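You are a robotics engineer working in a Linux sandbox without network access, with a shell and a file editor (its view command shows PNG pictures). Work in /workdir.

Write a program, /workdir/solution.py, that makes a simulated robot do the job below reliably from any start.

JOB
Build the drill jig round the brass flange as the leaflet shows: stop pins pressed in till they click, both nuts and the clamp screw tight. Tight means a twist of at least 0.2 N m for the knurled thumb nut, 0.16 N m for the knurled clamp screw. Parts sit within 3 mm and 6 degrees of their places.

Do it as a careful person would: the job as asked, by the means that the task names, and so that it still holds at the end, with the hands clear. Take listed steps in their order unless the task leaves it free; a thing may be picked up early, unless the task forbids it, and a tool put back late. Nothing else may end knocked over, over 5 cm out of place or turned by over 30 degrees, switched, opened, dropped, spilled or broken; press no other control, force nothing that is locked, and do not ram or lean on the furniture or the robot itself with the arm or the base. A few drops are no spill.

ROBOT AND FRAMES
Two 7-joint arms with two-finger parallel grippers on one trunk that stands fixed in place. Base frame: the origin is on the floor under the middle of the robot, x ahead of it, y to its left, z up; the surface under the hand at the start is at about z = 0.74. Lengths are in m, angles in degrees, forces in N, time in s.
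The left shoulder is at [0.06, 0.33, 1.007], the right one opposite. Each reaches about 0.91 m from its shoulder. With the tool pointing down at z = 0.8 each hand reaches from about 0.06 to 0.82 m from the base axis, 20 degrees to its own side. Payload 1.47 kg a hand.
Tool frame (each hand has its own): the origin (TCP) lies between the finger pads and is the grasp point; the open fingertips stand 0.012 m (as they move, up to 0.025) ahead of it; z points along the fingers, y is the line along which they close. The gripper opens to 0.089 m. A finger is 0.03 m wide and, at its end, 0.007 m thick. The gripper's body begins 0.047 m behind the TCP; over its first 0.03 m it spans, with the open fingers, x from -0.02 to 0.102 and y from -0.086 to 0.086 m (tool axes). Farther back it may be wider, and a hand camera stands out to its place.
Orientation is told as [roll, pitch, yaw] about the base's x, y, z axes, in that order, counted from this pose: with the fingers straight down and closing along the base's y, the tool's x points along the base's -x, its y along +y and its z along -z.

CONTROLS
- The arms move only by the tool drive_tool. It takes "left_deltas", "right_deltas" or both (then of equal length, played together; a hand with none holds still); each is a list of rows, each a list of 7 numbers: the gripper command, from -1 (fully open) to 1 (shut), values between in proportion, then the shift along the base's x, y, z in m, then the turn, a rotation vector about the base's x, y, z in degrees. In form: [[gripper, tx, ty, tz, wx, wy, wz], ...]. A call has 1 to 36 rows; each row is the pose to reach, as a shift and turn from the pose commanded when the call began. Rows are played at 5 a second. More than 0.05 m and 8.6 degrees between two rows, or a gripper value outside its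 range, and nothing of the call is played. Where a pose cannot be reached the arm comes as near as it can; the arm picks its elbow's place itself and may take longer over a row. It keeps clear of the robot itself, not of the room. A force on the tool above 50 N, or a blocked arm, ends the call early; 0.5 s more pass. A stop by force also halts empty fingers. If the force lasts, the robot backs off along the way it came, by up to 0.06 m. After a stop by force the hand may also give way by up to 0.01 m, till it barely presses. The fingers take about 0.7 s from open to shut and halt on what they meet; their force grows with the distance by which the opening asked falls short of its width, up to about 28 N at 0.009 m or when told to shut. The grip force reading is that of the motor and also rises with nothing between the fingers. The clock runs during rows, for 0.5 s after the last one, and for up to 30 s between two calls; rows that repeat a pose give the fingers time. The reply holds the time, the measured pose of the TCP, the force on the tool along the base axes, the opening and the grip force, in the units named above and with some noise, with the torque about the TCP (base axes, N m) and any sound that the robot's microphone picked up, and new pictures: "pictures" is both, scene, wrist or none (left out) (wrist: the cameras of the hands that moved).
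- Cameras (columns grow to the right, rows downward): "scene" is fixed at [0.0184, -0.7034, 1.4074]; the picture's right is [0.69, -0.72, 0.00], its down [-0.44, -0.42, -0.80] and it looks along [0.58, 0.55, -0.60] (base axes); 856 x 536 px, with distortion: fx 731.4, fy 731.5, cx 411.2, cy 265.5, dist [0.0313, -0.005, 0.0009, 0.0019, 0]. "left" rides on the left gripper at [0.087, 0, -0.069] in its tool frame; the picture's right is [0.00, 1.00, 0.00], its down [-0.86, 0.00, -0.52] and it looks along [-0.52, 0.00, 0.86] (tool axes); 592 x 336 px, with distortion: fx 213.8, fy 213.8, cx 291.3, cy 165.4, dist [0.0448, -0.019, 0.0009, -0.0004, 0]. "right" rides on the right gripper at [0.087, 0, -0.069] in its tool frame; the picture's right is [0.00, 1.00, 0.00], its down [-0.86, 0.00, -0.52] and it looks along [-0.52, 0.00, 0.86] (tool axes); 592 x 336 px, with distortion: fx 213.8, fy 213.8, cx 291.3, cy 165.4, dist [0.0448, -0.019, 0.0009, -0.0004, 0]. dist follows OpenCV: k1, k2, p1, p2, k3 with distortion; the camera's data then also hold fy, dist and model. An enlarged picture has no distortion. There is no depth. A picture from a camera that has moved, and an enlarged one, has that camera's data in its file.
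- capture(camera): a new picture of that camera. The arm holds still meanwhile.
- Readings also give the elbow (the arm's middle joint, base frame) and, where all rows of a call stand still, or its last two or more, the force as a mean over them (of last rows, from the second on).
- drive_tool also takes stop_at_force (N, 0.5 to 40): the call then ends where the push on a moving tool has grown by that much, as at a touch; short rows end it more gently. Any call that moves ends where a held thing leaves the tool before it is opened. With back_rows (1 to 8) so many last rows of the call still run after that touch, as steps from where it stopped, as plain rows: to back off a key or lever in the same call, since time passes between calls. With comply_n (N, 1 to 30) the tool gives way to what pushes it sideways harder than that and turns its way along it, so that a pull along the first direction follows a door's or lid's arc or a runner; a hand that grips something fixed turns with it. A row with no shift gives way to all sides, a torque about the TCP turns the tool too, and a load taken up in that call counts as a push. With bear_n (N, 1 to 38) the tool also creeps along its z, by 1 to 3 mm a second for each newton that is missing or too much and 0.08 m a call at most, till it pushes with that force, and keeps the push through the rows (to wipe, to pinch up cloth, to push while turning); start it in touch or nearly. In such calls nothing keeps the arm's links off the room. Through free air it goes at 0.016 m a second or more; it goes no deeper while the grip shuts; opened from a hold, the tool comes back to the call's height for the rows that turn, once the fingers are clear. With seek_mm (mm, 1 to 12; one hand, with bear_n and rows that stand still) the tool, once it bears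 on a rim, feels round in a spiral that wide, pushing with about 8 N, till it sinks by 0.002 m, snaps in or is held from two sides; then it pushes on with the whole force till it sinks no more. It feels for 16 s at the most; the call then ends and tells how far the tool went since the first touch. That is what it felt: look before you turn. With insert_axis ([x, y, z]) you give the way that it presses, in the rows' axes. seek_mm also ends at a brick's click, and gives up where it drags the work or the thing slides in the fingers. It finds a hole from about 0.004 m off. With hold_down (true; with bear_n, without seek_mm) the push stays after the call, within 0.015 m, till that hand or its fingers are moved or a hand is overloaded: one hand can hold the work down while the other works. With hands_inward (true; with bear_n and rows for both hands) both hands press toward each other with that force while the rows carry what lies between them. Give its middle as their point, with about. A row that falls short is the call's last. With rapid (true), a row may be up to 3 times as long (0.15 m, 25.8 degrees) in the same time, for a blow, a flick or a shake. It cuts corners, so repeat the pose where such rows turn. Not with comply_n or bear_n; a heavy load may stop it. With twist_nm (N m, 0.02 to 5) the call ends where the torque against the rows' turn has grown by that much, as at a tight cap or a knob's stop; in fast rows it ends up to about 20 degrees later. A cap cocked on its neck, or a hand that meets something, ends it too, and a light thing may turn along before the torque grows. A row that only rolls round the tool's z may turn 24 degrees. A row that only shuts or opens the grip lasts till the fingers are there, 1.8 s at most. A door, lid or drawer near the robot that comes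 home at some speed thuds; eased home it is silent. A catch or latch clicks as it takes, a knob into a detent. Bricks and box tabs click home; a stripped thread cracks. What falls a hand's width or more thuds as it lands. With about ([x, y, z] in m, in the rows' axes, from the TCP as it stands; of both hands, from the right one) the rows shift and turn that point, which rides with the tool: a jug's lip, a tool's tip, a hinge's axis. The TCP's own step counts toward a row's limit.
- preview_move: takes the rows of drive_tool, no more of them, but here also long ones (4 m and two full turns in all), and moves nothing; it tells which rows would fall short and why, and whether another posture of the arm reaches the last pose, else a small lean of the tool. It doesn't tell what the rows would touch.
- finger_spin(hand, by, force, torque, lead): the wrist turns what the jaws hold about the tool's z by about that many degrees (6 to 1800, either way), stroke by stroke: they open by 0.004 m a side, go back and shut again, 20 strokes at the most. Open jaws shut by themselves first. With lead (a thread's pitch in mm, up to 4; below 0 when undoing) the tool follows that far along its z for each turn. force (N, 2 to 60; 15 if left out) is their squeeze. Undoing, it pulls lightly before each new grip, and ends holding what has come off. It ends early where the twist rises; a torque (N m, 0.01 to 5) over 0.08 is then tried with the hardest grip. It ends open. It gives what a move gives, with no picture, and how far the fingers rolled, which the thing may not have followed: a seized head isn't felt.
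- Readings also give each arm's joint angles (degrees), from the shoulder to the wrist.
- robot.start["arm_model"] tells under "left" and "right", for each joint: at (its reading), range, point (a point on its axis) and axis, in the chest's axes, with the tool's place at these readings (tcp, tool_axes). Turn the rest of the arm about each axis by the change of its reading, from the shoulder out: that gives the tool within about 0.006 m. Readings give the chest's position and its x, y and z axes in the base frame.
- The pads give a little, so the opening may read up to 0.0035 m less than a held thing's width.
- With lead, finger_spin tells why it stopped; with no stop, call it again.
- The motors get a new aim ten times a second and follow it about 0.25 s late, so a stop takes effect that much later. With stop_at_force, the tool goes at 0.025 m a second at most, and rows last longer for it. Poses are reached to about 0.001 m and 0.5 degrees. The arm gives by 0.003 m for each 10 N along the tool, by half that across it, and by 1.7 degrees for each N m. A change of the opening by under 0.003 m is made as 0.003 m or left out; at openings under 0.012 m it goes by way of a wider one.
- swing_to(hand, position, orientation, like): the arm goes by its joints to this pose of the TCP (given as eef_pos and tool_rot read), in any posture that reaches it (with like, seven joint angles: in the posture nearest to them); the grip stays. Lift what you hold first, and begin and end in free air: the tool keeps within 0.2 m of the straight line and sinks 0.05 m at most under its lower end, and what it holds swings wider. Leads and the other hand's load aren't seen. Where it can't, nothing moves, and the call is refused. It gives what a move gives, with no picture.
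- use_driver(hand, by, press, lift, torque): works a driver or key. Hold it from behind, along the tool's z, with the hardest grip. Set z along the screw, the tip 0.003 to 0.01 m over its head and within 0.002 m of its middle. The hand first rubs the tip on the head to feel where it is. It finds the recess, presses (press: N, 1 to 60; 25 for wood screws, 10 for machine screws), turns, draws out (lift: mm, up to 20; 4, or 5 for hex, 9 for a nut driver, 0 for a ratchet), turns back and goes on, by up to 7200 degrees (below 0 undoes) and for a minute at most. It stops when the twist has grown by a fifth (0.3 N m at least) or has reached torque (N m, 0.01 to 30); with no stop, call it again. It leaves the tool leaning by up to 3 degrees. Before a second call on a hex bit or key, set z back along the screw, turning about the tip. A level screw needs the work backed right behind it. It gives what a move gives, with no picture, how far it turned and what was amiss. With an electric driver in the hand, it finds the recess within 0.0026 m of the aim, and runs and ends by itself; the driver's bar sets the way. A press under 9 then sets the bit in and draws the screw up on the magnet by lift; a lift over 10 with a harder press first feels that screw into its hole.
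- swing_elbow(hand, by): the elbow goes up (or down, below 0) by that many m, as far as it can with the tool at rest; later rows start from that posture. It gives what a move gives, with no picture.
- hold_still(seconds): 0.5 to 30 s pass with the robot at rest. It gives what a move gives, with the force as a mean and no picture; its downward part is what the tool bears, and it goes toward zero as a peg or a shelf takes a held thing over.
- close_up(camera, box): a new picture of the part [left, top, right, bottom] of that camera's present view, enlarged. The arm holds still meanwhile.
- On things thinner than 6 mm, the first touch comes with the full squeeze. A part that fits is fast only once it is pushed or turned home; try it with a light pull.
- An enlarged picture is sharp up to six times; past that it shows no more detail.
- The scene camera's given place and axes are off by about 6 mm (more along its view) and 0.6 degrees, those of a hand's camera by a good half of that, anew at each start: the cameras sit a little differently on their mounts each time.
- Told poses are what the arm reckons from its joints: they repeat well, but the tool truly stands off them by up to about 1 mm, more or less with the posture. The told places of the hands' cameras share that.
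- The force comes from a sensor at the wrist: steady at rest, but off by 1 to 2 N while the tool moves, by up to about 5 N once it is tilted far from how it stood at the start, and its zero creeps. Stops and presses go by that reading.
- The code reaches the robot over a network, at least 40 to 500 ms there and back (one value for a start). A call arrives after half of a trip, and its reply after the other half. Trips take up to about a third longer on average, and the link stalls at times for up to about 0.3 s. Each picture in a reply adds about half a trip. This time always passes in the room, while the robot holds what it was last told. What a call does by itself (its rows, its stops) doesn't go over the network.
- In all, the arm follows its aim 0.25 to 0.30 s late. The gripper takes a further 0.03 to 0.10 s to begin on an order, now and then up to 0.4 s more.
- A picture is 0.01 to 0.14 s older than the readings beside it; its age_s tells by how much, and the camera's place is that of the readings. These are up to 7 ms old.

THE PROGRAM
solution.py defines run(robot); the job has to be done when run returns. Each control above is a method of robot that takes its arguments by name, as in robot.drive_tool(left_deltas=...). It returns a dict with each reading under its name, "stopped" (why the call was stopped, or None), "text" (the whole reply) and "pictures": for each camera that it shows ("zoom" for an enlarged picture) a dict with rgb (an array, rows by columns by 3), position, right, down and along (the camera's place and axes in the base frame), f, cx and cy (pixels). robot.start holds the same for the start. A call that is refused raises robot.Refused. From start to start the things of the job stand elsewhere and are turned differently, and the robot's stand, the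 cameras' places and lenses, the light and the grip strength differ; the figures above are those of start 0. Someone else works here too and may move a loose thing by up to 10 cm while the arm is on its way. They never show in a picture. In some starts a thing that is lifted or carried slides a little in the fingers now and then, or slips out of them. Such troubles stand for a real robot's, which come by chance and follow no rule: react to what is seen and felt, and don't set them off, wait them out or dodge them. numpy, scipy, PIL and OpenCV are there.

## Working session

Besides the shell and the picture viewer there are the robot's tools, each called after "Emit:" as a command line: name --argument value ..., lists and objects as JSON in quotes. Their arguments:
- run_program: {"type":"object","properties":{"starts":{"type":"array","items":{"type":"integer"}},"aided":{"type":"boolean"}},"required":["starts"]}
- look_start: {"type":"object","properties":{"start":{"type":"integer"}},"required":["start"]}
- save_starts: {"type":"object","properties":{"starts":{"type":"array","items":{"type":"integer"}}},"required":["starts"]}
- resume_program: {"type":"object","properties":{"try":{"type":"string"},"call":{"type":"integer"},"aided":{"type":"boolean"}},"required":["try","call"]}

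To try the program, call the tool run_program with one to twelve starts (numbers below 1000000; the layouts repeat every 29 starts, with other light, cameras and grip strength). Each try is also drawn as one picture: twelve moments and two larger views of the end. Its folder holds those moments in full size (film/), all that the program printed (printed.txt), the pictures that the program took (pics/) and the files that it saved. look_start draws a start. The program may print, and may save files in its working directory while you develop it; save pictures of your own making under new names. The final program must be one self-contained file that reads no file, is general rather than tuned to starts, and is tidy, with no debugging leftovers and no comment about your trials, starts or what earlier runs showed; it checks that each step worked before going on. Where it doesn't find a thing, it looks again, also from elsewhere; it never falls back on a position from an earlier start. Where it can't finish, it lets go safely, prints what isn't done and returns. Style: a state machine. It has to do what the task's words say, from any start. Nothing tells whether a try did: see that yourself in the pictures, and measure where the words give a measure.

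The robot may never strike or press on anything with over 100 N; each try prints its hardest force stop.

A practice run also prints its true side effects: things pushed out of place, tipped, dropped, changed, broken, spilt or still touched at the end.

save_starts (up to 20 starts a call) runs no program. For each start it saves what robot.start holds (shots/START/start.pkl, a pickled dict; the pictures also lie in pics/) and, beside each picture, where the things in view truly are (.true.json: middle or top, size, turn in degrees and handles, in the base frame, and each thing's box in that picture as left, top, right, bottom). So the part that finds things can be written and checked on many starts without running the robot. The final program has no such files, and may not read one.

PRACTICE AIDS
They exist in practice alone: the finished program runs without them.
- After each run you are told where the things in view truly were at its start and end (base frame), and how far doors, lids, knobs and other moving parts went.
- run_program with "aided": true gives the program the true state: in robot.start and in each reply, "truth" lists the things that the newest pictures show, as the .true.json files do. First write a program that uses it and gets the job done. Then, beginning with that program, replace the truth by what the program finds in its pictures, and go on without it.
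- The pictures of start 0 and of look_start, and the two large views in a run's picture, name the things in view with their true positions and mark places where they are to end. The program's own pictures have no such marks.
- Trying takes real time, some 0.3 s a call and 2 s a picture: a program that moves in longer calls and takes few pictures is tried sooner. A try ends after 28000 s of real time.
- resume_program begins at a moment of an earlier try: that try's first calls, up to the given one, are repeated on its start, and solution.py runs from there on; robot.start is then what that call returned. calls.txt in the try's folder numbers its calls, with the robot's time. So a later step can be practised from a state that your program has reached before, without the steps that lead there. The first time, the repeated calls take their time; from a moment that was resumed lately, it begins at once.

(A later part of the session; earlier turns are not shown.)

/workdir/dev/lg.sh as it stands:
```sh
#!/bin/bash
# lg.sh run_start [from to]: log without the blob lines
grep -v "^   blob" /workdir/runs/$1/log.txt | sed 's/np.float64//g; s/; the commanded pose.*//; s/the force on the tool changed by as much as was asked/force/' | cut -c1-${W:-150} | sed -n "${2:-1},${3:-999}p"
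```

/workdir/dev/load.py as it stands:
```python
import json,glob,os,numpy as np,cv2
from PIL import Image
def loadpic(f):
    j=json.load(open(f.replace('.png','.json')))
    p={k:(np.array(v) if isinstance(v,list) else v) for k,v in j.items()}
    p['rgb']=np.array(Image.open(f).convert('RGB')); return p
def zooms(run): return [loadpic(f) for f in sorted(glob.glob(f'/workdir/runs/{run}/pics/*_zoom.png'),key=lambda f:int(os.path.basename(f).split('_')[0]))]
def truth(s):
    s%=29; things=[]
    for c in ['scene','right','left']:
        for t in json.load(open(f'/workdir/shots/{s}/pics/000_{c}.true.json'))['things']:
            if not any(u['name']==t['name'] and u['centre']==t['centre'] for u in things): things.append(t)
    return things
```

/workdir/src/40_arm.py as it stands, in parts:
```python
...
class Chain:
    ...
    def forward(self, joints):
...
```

```bash
cd /workdir; grep -E "^(35[3-7]|44[4-9]|450) " runs/024_start73/moves.txt | cut -c1-330; grep -n "box" runs/024_start73/printed.txt runs/024_start73/*.json 2>/dev/null | head -3; ls runs/024_start73 | head -50 | tr '\n' ' '
```

```text
353 preview_move left 32 {}  ['every row is in reach']
354 drive_tool left 27 {} [0.3966, 0.0477, 0.917] [-8.2, -83.0, -81.7] [-3.2, 2.4, -1.8] [-0.19, -0.07, 0.47] 0.0236 [99.3, -101.8, -108.3, 151.4, -48.3, 19.8, 116.9] t=505.1 []
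355 drive_tool left 6 {} [0.4002, 0.0512, 0.8799] [-89.6, -75.0, -0.5] [-3.3, 2.1, -1.6] [-0.11, 0.0, 0.49] 0.0236 [97.9, -105.0, -115.0, 149.3, -31.3, 19.8, 107.6] t=507.1 []
356 preview_move right 18 {}  ['every row is in reach']
357 drive_tool right 19 {} [0.3977, -0.0678, 0.9242] [-37.9, -87.5, 128.5] [-1.7, -1.1, -0.6] [0.07, 0.02, -0.25] 0.054 [-85.5, 102.1, 72.0, 152.4, -32.9, 22.7, 100.2] t=512.2 ['the right forearm leant on something, up to 19 N', 'stops so far: 1', 'stopped in row 17 (right hand): the arm was blocked (forearm on something outside
444 preview_move left 21 {}  ['every row is in reach']
445 drive_tool left 22 {} [0.4005, 0.0513, 0.8798] [90.1, -44.9, 179.5] [-3.1, 2.2, -1.5] [-0.1, 0.0, 0.47] 0.0236 [24.4, 22.4, -18.9, 143.1, 98.1, 95.1, -28.7] t=634.6 ['stops so far: 1']
446 preview_move right 18 {}  ['every row is in reach']
447 drive_tool right 19 {} [0.3986, -0.06, 0.8801] [-123.1, -89.6, -147.2] [-1.3, -1.4, -0.4] [0.02, 0.03, -0.19] 0.054 [-83.1, 101.3, 65.9, 150.8, -21.7, 19.2, 84.7] t=639.7 ['the right forearm leant on something, up to 13 N', 'stops so far: 1']
448 close_up right
449 drive_tool right 4 {} [0.399, -0.0407, 0.8797] [-96.2, -90.0, -174.2] [-1.1, -1.9, -0.4] [0.03, 0.04, -0.16] 0.0379 [-78.6, 101.6, 66.2, 150.4, -21.7, 15.0, 85.2] t=641.7 ['the right forearm leant on something, up to 24 N', 'stops so far: 1']
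450 drive_tool right 9 {'stop_at_force': 5} [0.4003, -0.006, 0.8817] [-63.9, -89.3, 153.3] [-1.0, -1.6, -0.6] [0.05, 0.03, -0.15] 0.0379 [-70.3, 102.1, 67.4, 148.9, -21.8, 8.2, 85.7] t=644.4 ['the right forearm leant on something, up to 58 N', 'hardest press of base, trunk or arm so far: 57 N', 'stops so far: 2', 'stopped in row
calls.txt film film.png log.txt moves.txt o000.jpg o001.jpg o002.jpg o003.jpg o004.jpg o005.jpg o006.jpg o007.jpg o008.jpg o009.jpg o010.jpg o011.jpg o012.jpg o013.jpg o014.jpg o015.jpg o016.jpg o017.jpg o018.jpg o019.jpg o020.jpg o021.jpg o022.jpg pics printed.txt solution.py st 
```

View /workdir/runs/024_start73/film.png

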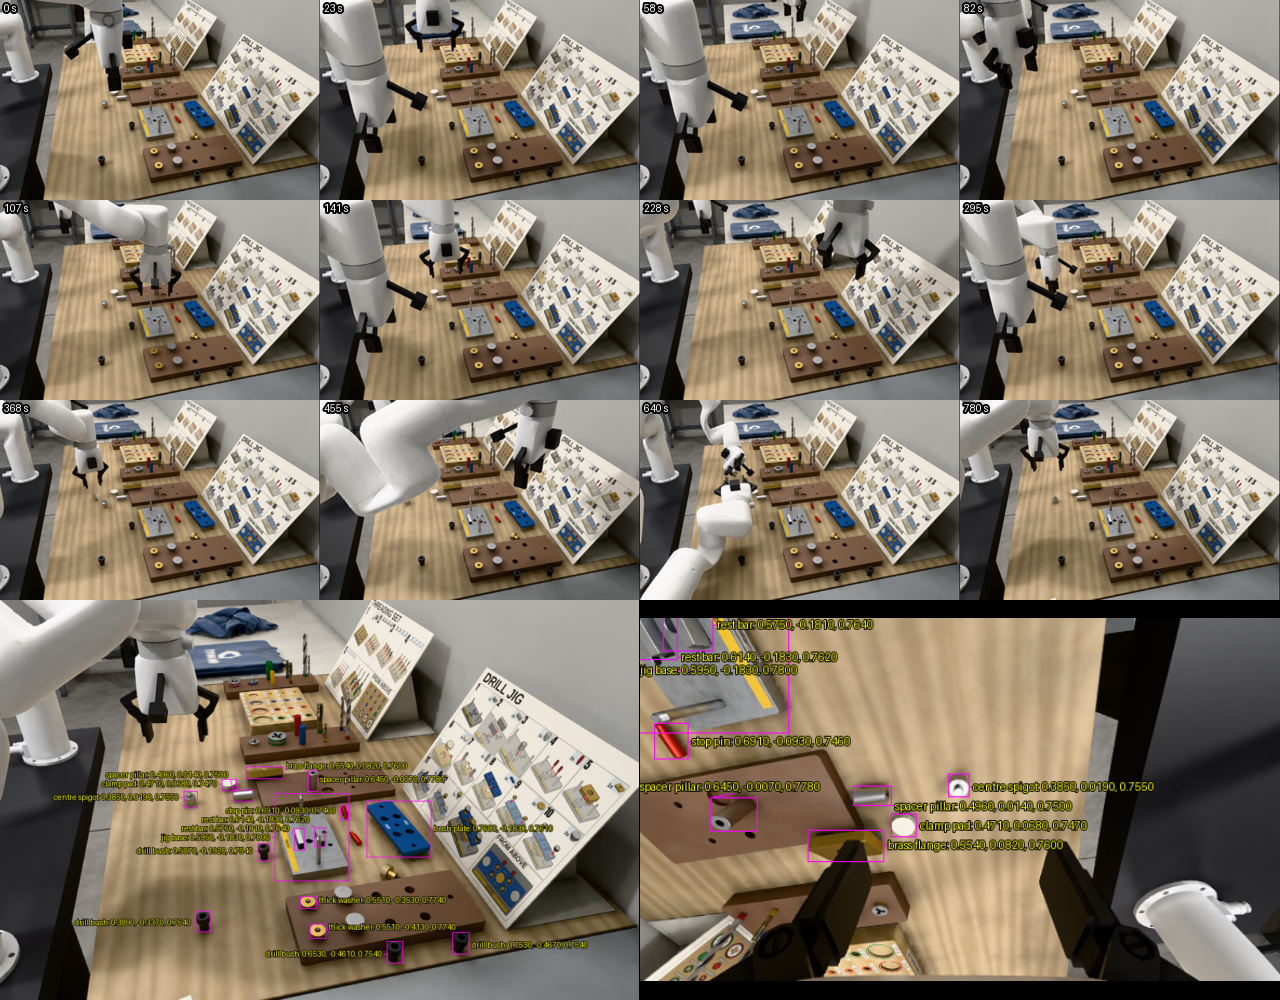

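```bash
cd /workdir; cat > dev/elb.py <<'E'
import lib
from lib import *
import pickle,types,re,bisect
st=pickle.load(open('/workdir/shots/0/start.pkl','rb'));rig=Rig(types.SimpleNamespace(start=st))
for run in sys.argv[1:]:
    S=[(int(l.split()[1]),l.split()[0]) for l in open(f'/workdir/runs/{run}/log.txt') if re.match(r'^[a-z_]+ \d+ t=',l)]
    out={}
    for l in open(f'/workdir/runs/{run}/moves.txt'):
        m=re.search(r'(\[[^\]]*\]) t=',l)
        if m:
            n,_,side=l.split()[:3];j=np.array(eval(m.group(1)));P=getattr(rig,side).chain.forward(j)[1]
            state=S[bisect.bisect_left([a for a,_ in S],int(n))-1][1];k=(state,side[0])
            if P[3,2]<out.get(k,(9,))[0]: out[k]=(P[3,2],n)
    print(run,' '.join(f'{a}/{b}:{z:.2f}@{n}' for (a,b),(z,n) in out.items() if z<1.1))
E
python dev/elb.py $(ls runs | grep ^024); grep -h "leant" runs/024*/moves.txt | cut -c1-40; python - <<'E'
import json,glob
for s in (15,):
    for f in sorted(glob.glob(f'/workdir/shots/{s}/pics/*.true.json')):
        d=json.load(open(f));d=d if isinstance(d,list) else d.get('things',d)
        print(f,[t['name'] for t in d][-3:])
E
```

```text
024_start59 survey/r:1.06@380 fetch/l:1.09@179
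024_start64 
024_start68 fetch/l:1.04@338
024_start70 fetch/l:1.08@230 fetch/r:1.06@159
024_start73 survey/l:1.10@305 survey/r:1.05@510 recover/r:0.93@451 fetch/r:1.07@344 fetch/l:1.02@234 set_down/l:1.07@242 hand_over/l:0.91@355 hand_over/r:0.93@450 recover/l:0.92@360
024_start77 survey/l:1.05@442 fetch/l:1.02@487 recover/l:1.02@488
024_start78 
024_start82 fetch/l:1.10@200 fetch/r:1.01@159 hand_over/l:1.08@257
024_start83 
024_start84 
357 drive_tool right 19 {} [0.3977, -0.0
447 drive_tool right 19 {} [0.3986, -0.0
449 drive_tool right 4 {} [0.399, -0.040
450 drive_tool right 9 {'stop_at_force':
451 drive_tool right 1 {} [0.3999, -0.00
452 drive_tool right 5 {} [0.3995, -0.05
/workdir/shots/15/pics/000_left.true.json ['drill bush', 'bush plate', 'stop pin']
/workdir/shots/15/pics/000_right.true.json ['drill bush', 'bush plate', 'stop pin']
/workdir/shots/15/pics/000_scene.true.json ['drill bush', 'bush plate', 'stop pin']
```

View /workdir/runs/024_start73/film/10_640s.png

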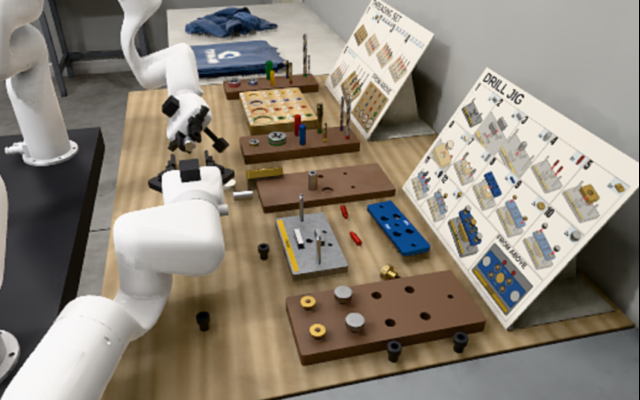

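```bash
cd /workdir; for s in 59 78 77 83 68 64; do echo "== $s"; W=130 dev/lg.sh 024_start$s | grep -B4 -E "^(rest bar|spigot|stop pin)[ 0-9]*: the (left|right|fing)" | grep -v "^--\|^choose\|^accept\|^take_st\|^   found\|^fetch"; done
```

```text
== 59
   direct right 0.10 [0.6085, -0.1659, 0.748] 0 tilt 0 10.0mm 
   part True [-0.4, 0.3, -0.6, -0.8, -0.1, -0.7] 0.70 o002
rest bar 1: the right hand was stopped: stopped in row 8 (right hand): force
== 78
   give left 4.60 [0.5879, 0.0979, 0.7438] 89 tilt 1 40.0mm 
   part False [-0.3, 0.3, -2.2, -0.9, -1.0, -0.0] 0.76 o003
rest bar 1: the left hand was stopped: stopped in row 8 (left hand): force
   give left 4.50 [0.5879, 0.0955, 0.745] 90 tilt 0 40.0mm 
   part True [0.4, -0.9, -0.5, -0.6, -0.2, -0.1] 0.72 o010
rest bar 2: the left hand was stopped: stopped in row 8 (left hand): force
== 77
   give left 5.10 [0.559, -0.109, 0.7459] 90 tilt 0 12.0mm 
   part True [-0.0, -0.4, -0.2, -0.2, -0.3, 0.4] 0.82 o016
stop pin 1: the left hand was stopped: stopped in row 9 (left hand): force
   relay right 6.40 [0.5585, -0.1096, 0.7459] 90 tilt 0 12.0mm 
   part True [-0.4, 0.4, -0.7, -0.0, -0.0, -0.8] 0.77 o023
stop pin 2: the right hand was stopped: stopped in row 7 (right hand): force
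   relay right 6.90 [0.5589, -0.1089, 0.7459] 90 tilt 0 12.0mm 
   part True [0.3, -0.2, -0.5, -0.1, -0.2, 0.1] 0.73 o024
stop pin 2: the right hand was stopped: stopped in row 7 (right hand): force
   relay left 6.90 [0.558, -0.1095, 0.7459] 90 tilt 0 12.0mm 
   part True [1.1, 0.5, -0.3, -0.1, -0.1, -0.8] 0.83 o025
stop pin 2: the left hand was stopped: stopped in row 7 (left hand): force
   relay left 7.70 [0.559, -0.109, 0.7459] 90 tilt 0 38.0mm 
   part True [-0.7, -0.2, -0.2, -0.0, -0.0, -0.1] 0.84 o026
stop pin 2: the left hand was stopped: stopped in row 7 (left hand): force
== 83
   direct right 0.80 [0.5002, -0.0909, 0.748] 0 tilt 0 10.0mm 
   part True [-1.1, 0.5, -0.0, 0.0, -0.1, -0.6] 0.56 o006
rest bar 2: the right hand was stopped: stopped in row 9 (right hand): force
   direct right 0.90 [0.4987, -0.0898, 0.748] 0 tilt 0 10.0mm 
   part True [0.4, 0.1, -0.5, 1.6, 0.5, -0.8] 0.75 o007
rest bar 2: the right hand was stopped: stopped in row 8 (right hand): force
   direct right 4.80 [0.4997, -0.0901, 0.748] 0 tilt 0 10.0mm 
   part True [-0.8, 0.6, -0.5, -0.2, 0.1, 0.0] 0.61 o008
rest bar 2: the right hand was stopped: stopped in row 9 (right hand): force
   direct right 4.90 [0.4982, -0.0893, 0.748] 0 tilt 0 10.0mm 
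   part True [0.8, -0.5, -0.5, 1.4, 0.8, -1.5] 0.77 o009
rest bar 2: the right hand was stopped: stopped in row 8 (right hand): force
== 68
   push 42 0.0mm [0.1, -0.1, 12.5] [-0.4, 0.4, 5.0]mm 
   push 42 0.0mm [-0.4, -0.4, 18.6] [-0.5, 0.6, 4.5]mm 
   push 42 0.0mm [-0.2, -0.1, 24.1] [-1.3, 0.1, 3.7]mm 
   ! 397 ['heard: snap']
stop pin 2: the right hand was stopped: stopped in row 4 (right hand): the force on the tool passed its limit at 50 N (the reading
== 64
   direct right 0.0mm [0.5919, -0.0844, 0.755] 0 tilt 0 24.0mm 
   part True [-0.1, -0.2, -0.1, -0.1, -0.2, -0.0] 0.84 o012
   stereo [-0.0, -0.0, -0.0, -0.0, -0.0, -0.0] 0.46 o013
spigot: the fingers have not closed on the spigot as they should
```

```bash
cd /workdir && wc -l src/*.py && cat src/00_head.py src/10_geometry.py src/15_shapes.py
```

```text
    11 src/00_head.py
   275 src/10_geometry.py
   129 src/15_shapes.py
   211 src/20_vision.py
   351 src/30_detect.py
   208 src/40_arm.py
   314 src/50_plan.py
   108 src/60_bench.py
   544 src/70_job.py
  2151 total
"""Builds the drill jig round the brass flange, in the order of the leaflet."""

import contextlib
import functools
import itertools

import cv2
import numpy as np
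from scipy.spatial.transform import Rotation

cv2.setNumThreads(1)

# ---------------------------------------------------------------- poses and solids

MM = 0.001
UP = np.array([0.0, 0.0, 1.0])


def unit(v):
    v = np.asarray(v, float)
    return v / max(np.linalg.norm(v), 1e-12)


def turn(axis, degrees):
    return cv2.Rodrigues(unit(axis) * np.radians(degrees))[0]


def rotvec(rotation):
    return Rotation.from_matrix(rotation).as_rotvec()


def pose(position=(0, 0, 0), rotation=None):
    out = np.eye(4)
    out[:3, 3] = position
    if rotation is not None:
        out[:3, :3] = rotation
    return out


def flat_pose(position, yaw):
    return pose(position, turn(UP, yaw))


def inverse(T):
    return pose(-T[:3, :3].T @ T[:3, 3], T[:3, :3].T)


def apply(T, points):
    return np.asarray(points) @ T[:3, :3].T + T[:3, 3]


def shifted(T, shift):
    return pose(T[:3, 3] + shift, T[:3, :3])


def nudged(T, twist, about):
    """T turned by the rotation vector twist[3:] about a point, then shifted by twist[:3]."""
    R = cv2.Rodrigues(np.asarray(twist[3:], float))[0]
    return pose(R @ (T[:3, 3] - about) + about + twist[:3], R @ T[:3, :3])


def angle(a, b):
    return float(np.degrees(np.arccos(np.clip(unit(a) @ unit(b), -1, 1))))


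def turn_between(a, b):
    return float(np.degrees(np.linalg.norm(rotvec(b[:3, :3] @ a[:3, :3].T))))


def yaw_of(T):
    return float(np.degrees(np.arctan2(T[1, 0], T[0, 0])))


def wrapped(degrees, period=360.0):
    return (degrees + period / 2) % period - period / 2


def frame(z, x):
    """The rotation with this z axis whose x axis lies nearest to x."""
    z = unit(z)
    y = np.cross(z, x)
    y = unit(y if np.linalg.norm(y) > 1e-6 else np.cross(z, [0.3, 0.9, 0.1]))
    return np.column_stack([np.cross(y, z), y, z])


class Solid:
    """An upright cylinder (half = 0, 0) or a box with rounded corners, in its shape's frame."""

    def __init__(self, at, half, radius, low, high):
        self.at, self.half = np.array(at, float), np.array(half, float)
        self.radius, self.low, self.high = radius, low, high

    def skin(self, step):
        """Points that cover the solid, about a step apart."""
        cores, normals, _ = contour(self.half, self.radius, step, max(1, int(1.6 * self.radius / step)))
        ring = cores + self.radius * normals
        levels = np.linspace(self.low, self.high, int((self.high - self.low) / step) + 2)
        layers = [(ring, z) for z in levels]
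        for scale in np.arange(0, 1, step / (self.half.min() + self.radius)):
            layers += [(ring[::2] * scale, self.low), (ring[::2] * scale, self.high)]
        return np.vstack([np.column_stack([xy + self.at, np.full(len(xy), z)]) for xy, z in layers])

    def corners(self, grow):
        """Points whose hull is the solid."""
        cores, normals, _ = contour(self.half, self.radius, np.inf, 3)
        ring = cores + (self.radius + grow) * normals + self.at
        return np.vstack([np.column_stack([ring, np.full(len(ring), z)]) for z in (self.low - grow, self.high + grow)])

    def entry(self, origin, rays, grow=0.0):
        """Where origin + t * ray first enters the solid; infinite for a miss."""
        rays = np.where(np.abs(rays) < 1e-12, 1e-12, rays)
        o = origin[:2] - self.at
        a, b = (self.low - grow - origin[2]) / rays[:, 2], (self.high + grow - origin[2]) / rays[:, 2]
        near, far = np.minimum(a, b), np.maximum(a, b)
        if self.half.any():
            half = self.half + self.radius + grow
            a, b = (-half - o) / rays[:, :2], (half - o) / rays[:, :2]
            near, far = np.maximum(near, np.minimum(a, b).max(1)), np.minimum(far, np.maximum(a, b).min(1))
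        else:
            square = (rays[:, :2] ** 2).sum(1)
            middle = -(rays[:, :2] @ o) / square
            spread = middle ** 2 - (o @ o - (self.radius + grow) ** 2) / square
            root = np.sqrt(np.maximum(spread, 0))
            near = np.maximum(near, middle - root)
            far = np.where(spread > 0, np.minimum(far, middle + root), -np.inf)
        return np.where((near < far) & (near > 0), near, np.inf)


def contour(half, radius, step, arc):
    """Points round a rounded rectangle: their cores, their outward normals and the lengths they stand for."""
    cores, normals, lengths = [], [], []
    for quarter, signs in enumerate([(1, 1), (-1, 1), (-1, -1), (1, -1)]):
        corner = np.array(half, float) * signs
        for a in (quarter + (np.arange(arc) + 0.5) / arc) * np.pi / 2:
            cores.append(corner)
            normals.append((np.cos(a), np.sin(a)))
            lengths.append(radius * np.pi / 2 / arc)
        a = (quarter + 1) * np.pi / 2
        span = 2 * half[quarter % 2]
        count = int(np.ceil(span / step))
        for k in range(count):
            cores.append(corner + np.array([-np.sin(a), np.cos(a)]) * span * (k + 0.5) / count)
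            normals.append((np.cos(a), np.sin(a)))
            lengths.append(span / count)
    return np.array(cores), np.array(normals), np.array(lengths)


class Shape:
    """A thing's edges, as sample points with the faces on both sides, and the solids that fill it.

    It is described in mm, with z up from the middle of its foot.
    """

    def __init__(self, step=2.0):
        self.step, self.solids, self.rows = step, [], []

    def add_edge(self, points, tangents, face_a, face_b, smooth):
        count = len(points)
        columns = [np.broadcast_to(v, (count, 3)) for v in (np.asarray(points) * MM, tangents, face_a, face_b)]
        self.rows.append(np.column_stack(columns + [np.full(count, float(smooth))]))

    def add_ring(self, radius, z, below, above, half=(0, 0), at=(0, 0)):
        """A level edge between two faces, each given by its normal as (outward, upward)."""
        cores, normals, lengths = contour(half, radius, self.step, max(3, int(1.6 * radius / self.step)))
        keep = lengths > 0.25 * self.step if any(half) else lengths > 0
        cores, normals = cores[keep], normals[keep]
        ones = np.ones((len(cores), 1))
        self.add_edge(np.hstack([cores + at + radius * normals, z * ones]),
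                      np.hstack([-normals[:, 1:], normals[:, :1], 0 * ones]),
                      np.hstack([below[0] * normals, below[1] * ones]),
                      np.hstack([above[0] * normals, above[1] * ones]), False)

    def body(self, profile, half=(0, 0), at=(0, 0), foot=True):
        """A body swept from (radius, z) corners, listed upward, round a point or round a rectangle."""
        corners = np.array(profile, float)
        steps = np.diff(corners, axis=0)
        faces = [(0, -1)] + [unit((dz, -dr)) for dr, dz in steps] + [(0, 1)]
        for k, (radius, z) in enumerate(corners):
            if foot or k:
                self.add_ring(radius, z, faces[k], faces[k + 1], half, at)
        for k, (dr, dz) in enumerate(steps):
            if dz > 0:
                radius = corners[k:k + 2, 0].min()
                self.solids.append(Solid(np.array(at) * MM, np.array(half) * MM, radius * MM,
                                         corners[k, 1] * MM, corners[k + 1, 1] * MM))
            if dz > 2.5:
                self.add_flank(corners[k], corners[k + 1], faces[k + 1], half, at)
        return self

    def add_flank(self, low, high, face, half, at):
        """The lines along a side, of which a view shows those that form its outline."""
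        sharp = low[0] < 1.0
        arc = 1 if sharp else 6 if any(half) else 24
        count = int(np.ceil((high[1] - low[1]) / self.step))
        radius, z = (low + np.outer((np.arange(count) + 0.5) / count, high - low)).T
        slope = unit(high - low)
        for k in range(4 * arc):
            before, a, after = (k + np.array([0, 0.5, 1])) * np.pi / 2 / arc
            out = np.array([np.cos(a), np.sin(a)])
            points = np.column_stack([np.array(half) * np.sign(out) + at + np.outer(radius, out), z])
            sides = [(face[0] * np.cos(b), face[0] * np.sin(b), face[1]) for b in (before, after)]
            self.add_edge(points, (*(slope[0] * out), slope[1]), *sides, not sharp)

    def mark(self, radius, z, half=(0, 0), at=(0, 0), facing=1):
        """The rim of a hole or a label on a level face."""
        self.add_ring(radius, z, (0, facing), (0, facing), half, at)
        return self

    def hole(self, radius, chamfer, z, half=(0, 0), at=(0, 0)):
        """Both rims of a chamfered hole in a top face."""
        self.add_ring(radius, z - chamfer, (-1, 0), (-0.75, 0.66), half, at)
        return self.mark(radius + chamfer, z, half, at)

    def block(self, at, half, low, high, radius=0.0):
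        """A solid without edges to look for."""
        self.solids.append(Solid(np.array(at) * MM, np.array(half) * MM, radius * MM, low * MM, high * MM))
        return self

    def packed(self):
        self.table = np.array([[*s.at, *s.half, s.radius, s.low, s.high] for s in self.solids]).T[:, :, None]
        x, y, half_x, half_y, radius, low, high = self.table
        self.low = np.array([(x - half_x - radius).min(), (y - half_y - radius).min(), low.min()])
        self.high = np.array([(x + half_x + radius).max(), (y + half_y + radius).max(), high.max()])
        self.middle = (self.low + self.high) / 2
        self.reach = float(np.linalg.norm(self.high - self.middle))
        self.round = not self.table[:4].any()
        return self

    def done(self):
        self.packed()
        self.skin = np.vstack([solid.skin(2 * self.step * MM) for solid in self.solids])
        rows = np.vstack(self.rows)
        self.points, self.tangents, self.face_a, self.face_b = (rows[:, k:k + 3] for k in (0, 3, 6, 9))
        self.smooth = rows[:, 12] > 0
        self.sunk = np.maximum(-self.distance(self.points), 0)
        return self

    def distance(self, points):
        x, y, half_x, half_y, radius, low, high = self.table
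        qx, qy = np.abs(points[:, 0] - x) - half_x, np.abs(points[:, 1] - y) - half_y
        side = np.hypot(np.maximum(qx, 0), np.maximum(qy, 0)) + np.minimum(np.maximum(qx, qy), 0) - radius
        cap = np.maximum(low - points[:, 2], points[:, 2] - high)
        return (np.hypot(np.maximum(side, 0), np.maximum(cap, 0)) + np.minimum(np.maximum(side, cap), 0)).min(0)

    def entry(self, origin, rays, grow=0.0):
        return np.min([solid.entry(origin, rays, grow) for solid in self.solids], axis=0)

    def seen_from(self, eye):
        """The indices of the edge samples that show from a point in the shape's frame."""
        rays = self.points - eye
        a, b = (rays * self.face_a).sum(1) < 0, (rays * self.face_b).sum(1) < 0
        index = np.flatnonzero(np.where(self.smooth, a != b, a | b))
        allowance = 2.5 * self.sunk[index] / np.linalg.norm(rays[index], axis=1)
        return index[self.entry(eye, rays[index], -0.3 * MM) + allowance > 1]


class Thing:
    """A shape somewhere in the room."""

    def __init__(self, kind, T, shape=None, score=0.0):
        self.kind, self.T, self.score = kind, np.array(T), score
        self.shape = shape or SHAPES[kind]

    @property
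    def middle(self):
        return apply(self.T, self.shape.middle)

    @property
    def axis(self):
        return self.T[:3, 2]

    def at(self, T):
        return Thing(self.kind, T, self.shape, self.score)

    @property
    def skin(self):
        return apply(self.T, self.shape.skin)

    def gap(self, points, enough):
        """The least distance of the points from the thing, or `enough` if it is larger."""
        local = apply(inverse(self.T), points)
        local = local[((local > self.shape.low - enough) & (local < self.shape.high + enough)).all(1)]
        return min(enough, self.shape.distance(local).min()) if len(local) else enough

    def entry(self, origin, rays, grow=0.0):
        return self.shape.entry(apply(inverse(self.T), origin), rays @ self.T[:3, :3], grow)

# ---------------------------------------------------------------- the kit and the hand

TABLE = 0.74
FULL_OPENING = 0.089


def base_shape():
    shape = Shape().body([(4.5, 0), (4.5, 17.6), (4.1, 18)], (80.5, 45.5))
    shape.mark(0, 18.3, (78, 4.85), (0, -42)).hole(6.3, 0.8, 18)
    for side in (-1, 1):
        shape.hole(0, 0.8, 18, (20.5, 5.5), (0, 19.55 * side)).hole(4.15, 0.8, 18, at=(20 * side, 34.9))
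        shape.body([(4, 18), (4, 72)], at=(66 * side, 0), foot=False).mark(3, 80, at=(66 * side, 0))
        shape.block((66 * side, 0), (0, 0), 72, 80, radius=3.9)
    return shape.done()


def plate_shape():
    shape = Shape().body([(5, 0), (5, 10)], (75, 23)).hole(4.2, 0.8, 10)
    for side in (-1, 1):
        shape.hole(4.5, 0.8, 10, at=(66 * side, 0))
        shape.hole(7.8, 0.8, 10, at=(26 * side, 13)).hole(7.8, 0.8, 10, at=(26 * side, -13))
    return shape.done()


def board(half_width, height):
    return Shape(6.0).body([(5, 0), (5, height)], (140, half_width - 5))


def rack_shape():
    """The rack of another job, with its dies and upright tools, and the box beyond it."""
    shape = board(50, 26).mark(22.5, 42, at=(-55, 0)).block((-72, 0), (20, 0), 26, 44, radius=25)
    for x, heights in ((3, (76, 80)), (60, (80, 113)), (118, (137, 121))):
        for y, height in zip((-26, 26), heights):
            shape.block((x, y), (0, 0), 26, height, radius=11)
    return shape.block((0, 170), (145, 82), 0, 45).done()


def turned(profile, bore=0.0):
    shape = Shape(1.0).body(profile)
    if bore:
        shape.mark(bore, profile[-1][1]).mark(bore, 0, facing=-1)
    return shape.done()


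SHAPES = {
    'base': base_shape(),
    'low tray': board(60, 18).done(),
    'high tray': board(60, 22).done(),
    'rack': rack_shape(),
    'leaflet': Shape().block((149, 0), (149, 212), -90, 2).packed(),
    'rest': Shape().block((0, 0), (60, 26), -16, -9).block((50, 0), (10, 26), -9, 0).block((-50, 0), (10, 26), -9, 0).packed(),
    'bar': Shape(1.0).body([(0.3, 0), (0.3, 16)], (19.7, 4.7)).done(),
    'spigot': turned([(4.9, 0), (5.9, 1), (5.9, 10), (12, 10), (12, 27.5), (9.5, 30)]),
    'pin': turned([(2.9, 0), (3.9, 1), (3.9, 10), (6, 10), (6, 36.5), (4.5, 38)]),
    'flange': Shape().body([(5, 0), (5, 15.5), (4.5, 16)], (35, 23)).hole(12.5, 1, 16).done(),
    'pad': turned([(12, 0), (12, 5), (16, 5), (16, 13), (15, 14)]),
    'pillar': turned([(10, 0), (10, 39.6), (9.6, 40)], 4.3),
    'plate': plate_shape(),
    'washer': turned([(11.85, 0), (11.85, 4)], 4.4),
    'nut': turned([(8, 0), (8, 10), (14, 10), (14, 20)]),
    'bush': turned([(6.2, 0), (7.5, 1.3), (7.5, 18), (10.5, 18), (10.5, 27.2), (9.7, 28)], 5.5),
    'screw': turned([(2.8, 0), (3.8, 1.3), (3.8, 13), (7, 13), (7, 26), (14, 26), (14, 36)]),
}


def leaflet_at(foot):
    """A leaflet that leans back from the middle of its foot."""
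    return Thing('leaflet', foot @ pose(rotation=turn((0, 1, 0), -58)))


def fingertip(opening):
    """How far the fingertips stand ahead of the TCP; they swing on links of 55 mm."""
    return np.sqrt(0.055 ** 2 - (opening / 2 - 0.009) ** 2) - 0.030


@functools.lru_cache(maxsize=None)
def hand_of_opening(millimetres):
    pad, tip = millimetres / 2, fingertip(millimetres * MM) / MM
    shape = Shape()
    for side in (-1, 1):
        for half_x, inner, outer, root, end in [(16.3, 0, 7, 40, 0), (6.5, 7, 12.5, 40, 9.5), (14, 3, 17, 46, 40),
                                                (14, 0, 23, 53, 46), (14, -4, 32, 61, 53), (8, -8, 44, 84, 61)]:
            shape.block((0, side * (pad + (inner + outer) / 2)), (half_x, (outer - inner) / 2), tip - root, tip - end)
    shape.block((0, 0), (14, 42), -75, -48, radius=10).block((0, 0), (14, 34), -150, -75, radius=20)
    shape.block((-42, 0), (13, 22), -130, -78).block((92, 0), (20, 16), -100, -64).block((55, 0), (25, 6), -125, -90)
    shape.block((0, 0), (0, 0), -280, -150, radius=48)
    shape.skin = np.vstack([solid.skin(3 * MM if solid.high > -0.04 else 9 * MM) for solid in shape.solids])
    return shape.packed()


def hand_at(tool, opening):
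    return Thing('hand', tool, hand_of_opening(int(round(opening / MM))))


# How each kind can rest on a level surface: the turns (axis, degrees) from standing upright.
X_AXIS, Y_AXIS = (1, 0, 0), (0, 1, 0)
RESTS = {
    'base': [(UP, 0)],
    'bar': [(UP, 0), (X_AXIS, 90), (Y_AXIS, 90)],
    'spigot': [(UP, 0), (Y_AXIS, 90), (Y_AXIS, 180)],
    'pin': [(Y_AXIS, 90), (UP, 0), (Y_AXIS, 180)],
    'flange': [(UP, 0), (X_AXIS, 90)],
    'pad': [(UP, 0), (Y_AXIS, 180)],
    'pillar': [(UP, 0), (Y_AXIS, 90)],
    'plate': [(UP, 0)],
    'washer': [(UP, 0)],
    'nut': [(UP, 0), (Y_AXIS, 180), (Y_AXIS, 59)],
    'bush': [(UP, 0), (Y_AXIS, 80), (Y_AXIS, 180)],
    'screw': [(Y_AXIS, 90), (Y_AXIS, 69), (Y_AXIS, 180)],
}
REVERSIBLE = {'bar', 'flange', 'pillar', 'washer'}


def stood_on(thing, level):
    return thing.at(shifted(thing.T, (level - thing.skin[:, 2].min()) * UP))


def resting(part, place, level, yaw):
    """The part laid on a level surface in the rest that is nearest to how it lies now, then turned by a yaw."""
    up = part.T[2, :3]
    rests = [turn(*rest)[2] for rest in RESTS[part.kind]]
    if part.shape.round:
        rests = [np.array([*(np.hypot(*rest[:2]) * unit(up[:2] + 1e-9)), rest[2]]) for rest in rests]
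    if part.kind in ('bar', 'flange'):
        rests += [-rest for rest in rests]
    rest = part.T[:3, :3] @ max(rests, key=lambda rest: rest @ up)
    R = turn(UP, yaw) @ turn(np.cross(rest, UP), angle(rest, UP)) @ part.T[:3, :3]
    return stood_on(part.at(pose((*place, 0) - R @ part.shape.middle, R)), level)
```

```bash
cd /workdir && cat src/20_vision.py
```

```text
# ---------------------------------------------------------------- measuring things in pictures

COARSE, FINE = (3, 2), (1.5, 1, 0.6, 0.4)


class View:
    """An enlarged picture of a hand's camera, which sits a little off the place that is told."""

    def __init__(self, picture, corrections, side, hand):
        self.rgb, self.f = picture['rgb'], float(picture['f'])
        self.centre = np.array([picture['cx'], picture['cy']], float)
        self.size = np.array(self.rgb.shape[1::-1])
        u, _, v = np.linalg.svd(np.column_stack([picture['right'], picture['down'], picture['along']]))
        self.told = pose(picture['position'], u @ v)
        self.corrections, self.side, self.hand = corrections, side, hand
        self.smoothed = cv2.GaussianBlur(np.sqrt(self.rgb.astype(np.float32) + 4), (0, 0), 0.7)

    @property
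    def camera(self):
        return self.told @ self.corrections[self.side]

    def project(self, points):
        local = apply(inverse(self.camera), points)
        return local[..., :2] / np.maximum(local[..., 2:], 1e-6) * self.f + self.centre

    def rays(self, pixels):
        flat = (np.asarray(pixels, float) - self.centre) / self.f
        return np.concatenate([flat, np.ones_like(flat[..., :1])], axis=-1) @ self.camera[:3, :3].T

    def on_level(self, pixels, z):
        eye, rays = self.camera[:3, 3], self.rays(pixels)
        return eye + rays * (z - eye[2]) / np.minimum(rays[..., 2:], -1e-3)

    def scale(self, point):
        """Pixels for each metre at a point."""
        return self.f / max(apply(inverse(self.camera), point)[2], 0.02)

    def holds(self, pixels, margin=0.0):
        return ((pixels >= margin) & (pixels <= self.size - 1 - margin)).all(-1)

    def sees(self, thing):
        return self.holds(self.project(thing.middle), -0.6 * thing.shape.reach * self.scale(thing.middle))

    def unblocked(self, points, blockers):
        eye = self.camera[:3, 3]
        free = np.ones(len(points), bool)
        if len(points):
            rays = points - eye
            line = unit(rays.mean(0))
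            width = np.linalg.norm(np.cross(rays, line), axis=1).max()
            for other in blockers:
                if np.linalg.norm(np.cross(other.middle - eye, line)) < other.shape.reach + width:
                    free &= other.entry(eye, rays, -0.3 * MM) > 1
            if (apply(inverse(self.hand.T), eye + 0.12 * line)[0] < 0.03 + width):
                free &= self.hand.entry(eye, rays, 0.3 * MM) > 1
        return free

    def outline(self, thing, blockers=(), margin=3.0):
        """The edge samples of a thing that should show: their indices, pixels and normals in the picture."""
        index = thing.shape.seen_from(apply(inverse(thing.T), self.camera[:3, 3]))
        points = apply(thing.T, thing.shape.points[index])
        pixels = self.project(points)
        keep = self.holds(pixels, margin)
        keep[keep] = self.unblocked(points[keep], blockers)
        index, points, pixels = index[keep], points[keep], pixels[keep]
        along = self.project(points + 1e-4 * thing.shape.tangents[index] @ thing.T[:3, :3].T) - pixels
        along /= np.maximum(np.linalg.norm(along, axis=1, keepdims=True), 1e-9)
        return index, pixels, along @ np.array([[0.0, 1.0], [-1.0, 0.0]])

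    def contrast(self, pixels, normals, reach):
        """The change of colour across lines through the pixels, in half-pixel steps out to a reach."""
        offsets = np.arange(-np.ceil(reach) - 1, np.ceil(reach) + 1.01, 0.5)
        line = pixels[:, None] + offsets[None, :, None] * normals[:, None]
        along = normals[:, None, ::-1] * [1, -1]
        profile = sum(cv2.remap(self.smoothed, (line + k * along).astype(np.float32), None, cv2.INTER_LINEAR,
                                borderMode=cv2.BORDER_REPLICATE) for k in (-2, -1, 0, 1, 2)) / 5
        return offsets[1:-1], np.linalg.norm(profile[:, 2:] - profile[:, :-2], axis=2)


def stitched(tiles):
    """One picture from overlapping enlargements that were taken from the same place."""
    f = tiles[0]['f']
    corners = np.array([[(np.array(corner) - (tile['cx'], tile['cy'])) * f / tile['f']
                         for corner in ((0, 0), np.array(tile['rgb'].shape[1::-1]) - 1)] for tile in tiles])
    low, high = corners[:, 0].min(0), corners[:, 1].max(0)
    size = (high - low).astype(int)
    total = np.zeros((size[1], size[0], 4), np.float32)
    for tile, (first, _) in zip(tiles, corners):
        rows, columns = (np.minimum(np.arange(n), np.arange(n)[::-1]) + 0.01 for n in tile['rgb'].shape[:2])
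        weights = np.minimum.outer(rows, columns)[..., None].astype(np.float32)
        weighted = np.dstack([tile['rgb'] * weights, weights])
        warp = np.column_stack([np.eye(2) * f / tile['f'], first - low])
        total += cv2.warpAffine(weighted, warp, size, borderMode=cv2.BORDER_REPLICATE)
    return dict(tiles[0], rgb=(total[..., :3] / total[..., 3:]).round().astype(np.uint8), cx=-low[0], cy=-low[1])


class Matches:
    """The edges of a picture that lie nearest to the expected edges of a thing, within a reach in metres."""

    def __init__(self, view, thing, reach, blockers=()):
        self.view, self.scale = view, view.scale(thing.middle)
        self.reach = max(2.0, reach * self.scale)
        index, pixels, self.normals = view.outline(thing, blockers)
        self.points, self.count = thing.shape.points[index], len(index)
        self.targets, self.strength = pixels, np.zeros(self.count)
        if self.count:
            offsets, change = view.contrast(pixels, self.normals, self.reach)
            inner = change[:, 1:-1]
            peaks = (inner >= change[:, :-2]) & (inner >= change[:, 2:]) & (inner > 0.12)
            rating = peaks * np.minimum(inner, 1.2) * np.exp(-0.5 * (offsets[1:-1] / (0.6 * self.reach)) ** 2)
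            best, rows = rating.argmax(1) + 1, np.arange(self.count)
            a, b, c = (change[rows, best + k] for k in (-1, 0, 1))
            shift = offsets[best] + np.clip(0.25 * (a - c) / np.minimum(a - 2 * b + c, -1e-6), -0.5, 0.5)
            self.targets = pixels + shift[:, None] * self.normals
            self.strength = np.minimum(b / 0.6, 1.0) * (rating.max(1) > 0)

    def errors(self, T):
        """For a pose: the errors in pixels, their weights, the points, and each error's slope by its point."""
        camera, points = self.view.camera, apply(T, self.points)
        local = apply(inverse(camera), points)
        flat = local[:, :2] / local[:, 2:]
        errors = ((flat * self.view.f + self.view.centre - self.targets) * self.normals).sum(1)
        slopes = np.column_stack([self.normals, -(self.normals * flat).sum(1)]) * self.view.f / local[:, 2:]
        spread = max(0.5, 0.12 * MM * self.scale, self.reach / 5)
        weights = self.strength / (spread ** 2 + errors ** 2) * min(1.0, 60 / max(self.count, 1))
        return errors, weights, points, slopes @ camera[:3, :3].T


def leeway(shifts, turns, axes=np.eye(3)):
    """How firmly a pose is believed, from its spread along three axes in mm and about them in degrees."""
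    spread = np.concatenate([np.broadcast_to(shifts, 3) * MM, np.radians(np.broadcast_to(turns, 3))])
    both = np.kron(np.eye(2), axes)
    return both @ np.diag(spread ** -2.0) @ both.T


def departure(T, expected, shape):
    return np.concatenate([apply(T, shape.middle) - apply(expected, shape.middle),
                           cv2.Rodrigues(T[:3, :3] @ expected[:3, :3].T)[0].ravel()])


def fit(thing, views, reaches, belief, blockers=(), expected=None):
    """The thing moved so that its edges lie on those of the views; the reaches are in mm, coarse to fine."""
    expected = thing.T if expected is None else expected
    views = [view for view in views if view.sees(thing)]
    for reach in reaches:
        matches = [Matches(view, thing, reach * MM, blockers) for view in views]
        for _ in range(3):
            normal, pull = belief.copy(), belief @ departure(thing.T, expected, thing.shape)
            if thing.shape.round:
                normal[3:, 3:] += 1e6 * np.outer(thing.axis, thing.axis)
            for match in matches:
                errors, weights, points, slopes = match.errors(thing.T)
                rows = np.hstack([slopes, np.cross(points - thing.middle, slopes)])
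                normal += rows.T @ (rows * weights[:, None])
                pull += rows.T @ (errors * weights)
            thing = thing.at(nudged(thing.T, -np.linalg.solve(normal, pull), thing.middle))
    thing.score = support(thing, views, blockers)
    return thing


def best_fit(thing, views, belief, guesses, wider, blockers=()):
    """The thing fitted where it is expected or, if the views don't bear that out well, from other guessed poses."""
    seen = fit(thing, views, COARSE + FINE, belief, blockers)
    if seen.score > 0.65:
        return seen
    tried = sorted((fit(thing.at(T), views, (3, 2, 1), wider, blockers) for T in guesses), key=lambda other: -other.score)
    others = [fit(other, views, FINE, belief, blockers) for other in tried[:3]]
    return max([seen, *others], key=lambda other: other.score - 0.05 * (other is not seen))


def support(thing, views, blockers=()):
    """The share of a thing's visible edges that the views bear out."""
    found = total = 0.0
    for view in views:
        match = Matches(view, thing, 0.6 * MM, blockers)
        errors = match.errors(thing.T)[0]
        found += (match.strength * np.exp(-0.5 * (errors / max(0.8, 0.25 * MM * match.scale)) ** 2)).sum()
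        total += match.count
    return found / (total + 10)


def calibrate(base, views, reaches, settle_base):
    """Corrects the mount of the camera that took the views of the base, which stands flat on the table."""
    corrections, side = views[0].corrections, views[0].side
    firmness = leeway((20, 20, 0.3), (0.05, 0.05, 5)) if settle_base else leeway(1e-3, 1e-3)
    belief = np.zeros((12, 12))
    belief[:6, :6], belief[6:, 6:] = firmness, leeway((2.5, 2.5, 5), 0.4)
    expected = base.T
    for reach in reaches:
        matches = [Matches(view, base, reach * MM) for view in views]
        for _ in range(3):
            mount = corrections[side]
            normal = belief.copy()
            pull = belief @ np.concatenate([departure(base.T, expected, base.shape), mount[:3, 3], rotvec(mount[:3, :3])])
            for match in matches:
                errors, weights, points, slopes = match.errors(base.T)
                camera = match.view.camera
                local, own = apply(inverse(camera), points), slopes @ camera[:3, :3]
                rows = np.hstack([slopes, np.cross(points - base.middle, slopes), -own, -np.cross(local, own)])
                weighted = rows.T * weights
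                # The arm stands a little off its told place in each view, which is allowed for here.
                stray = weighted @ slopes @ np.linalg.inv(weighted[:3] @ slopes + np.eye(3) / (0.3 * MM) ** 2)
                weighted = weighted - stray @ weighted[:3]
                normal += weighted @ rows
                pull += weighted @ errors
            step = -np.linalg.solve(normal, pull)
            base = base.at(nudged(base.T, step[:6], base.middle))
            corrections[side] = mount @ nudged(np.eye(4), step[6:], np.zeros(3))
    base.score = support(base, views)
    return base
```

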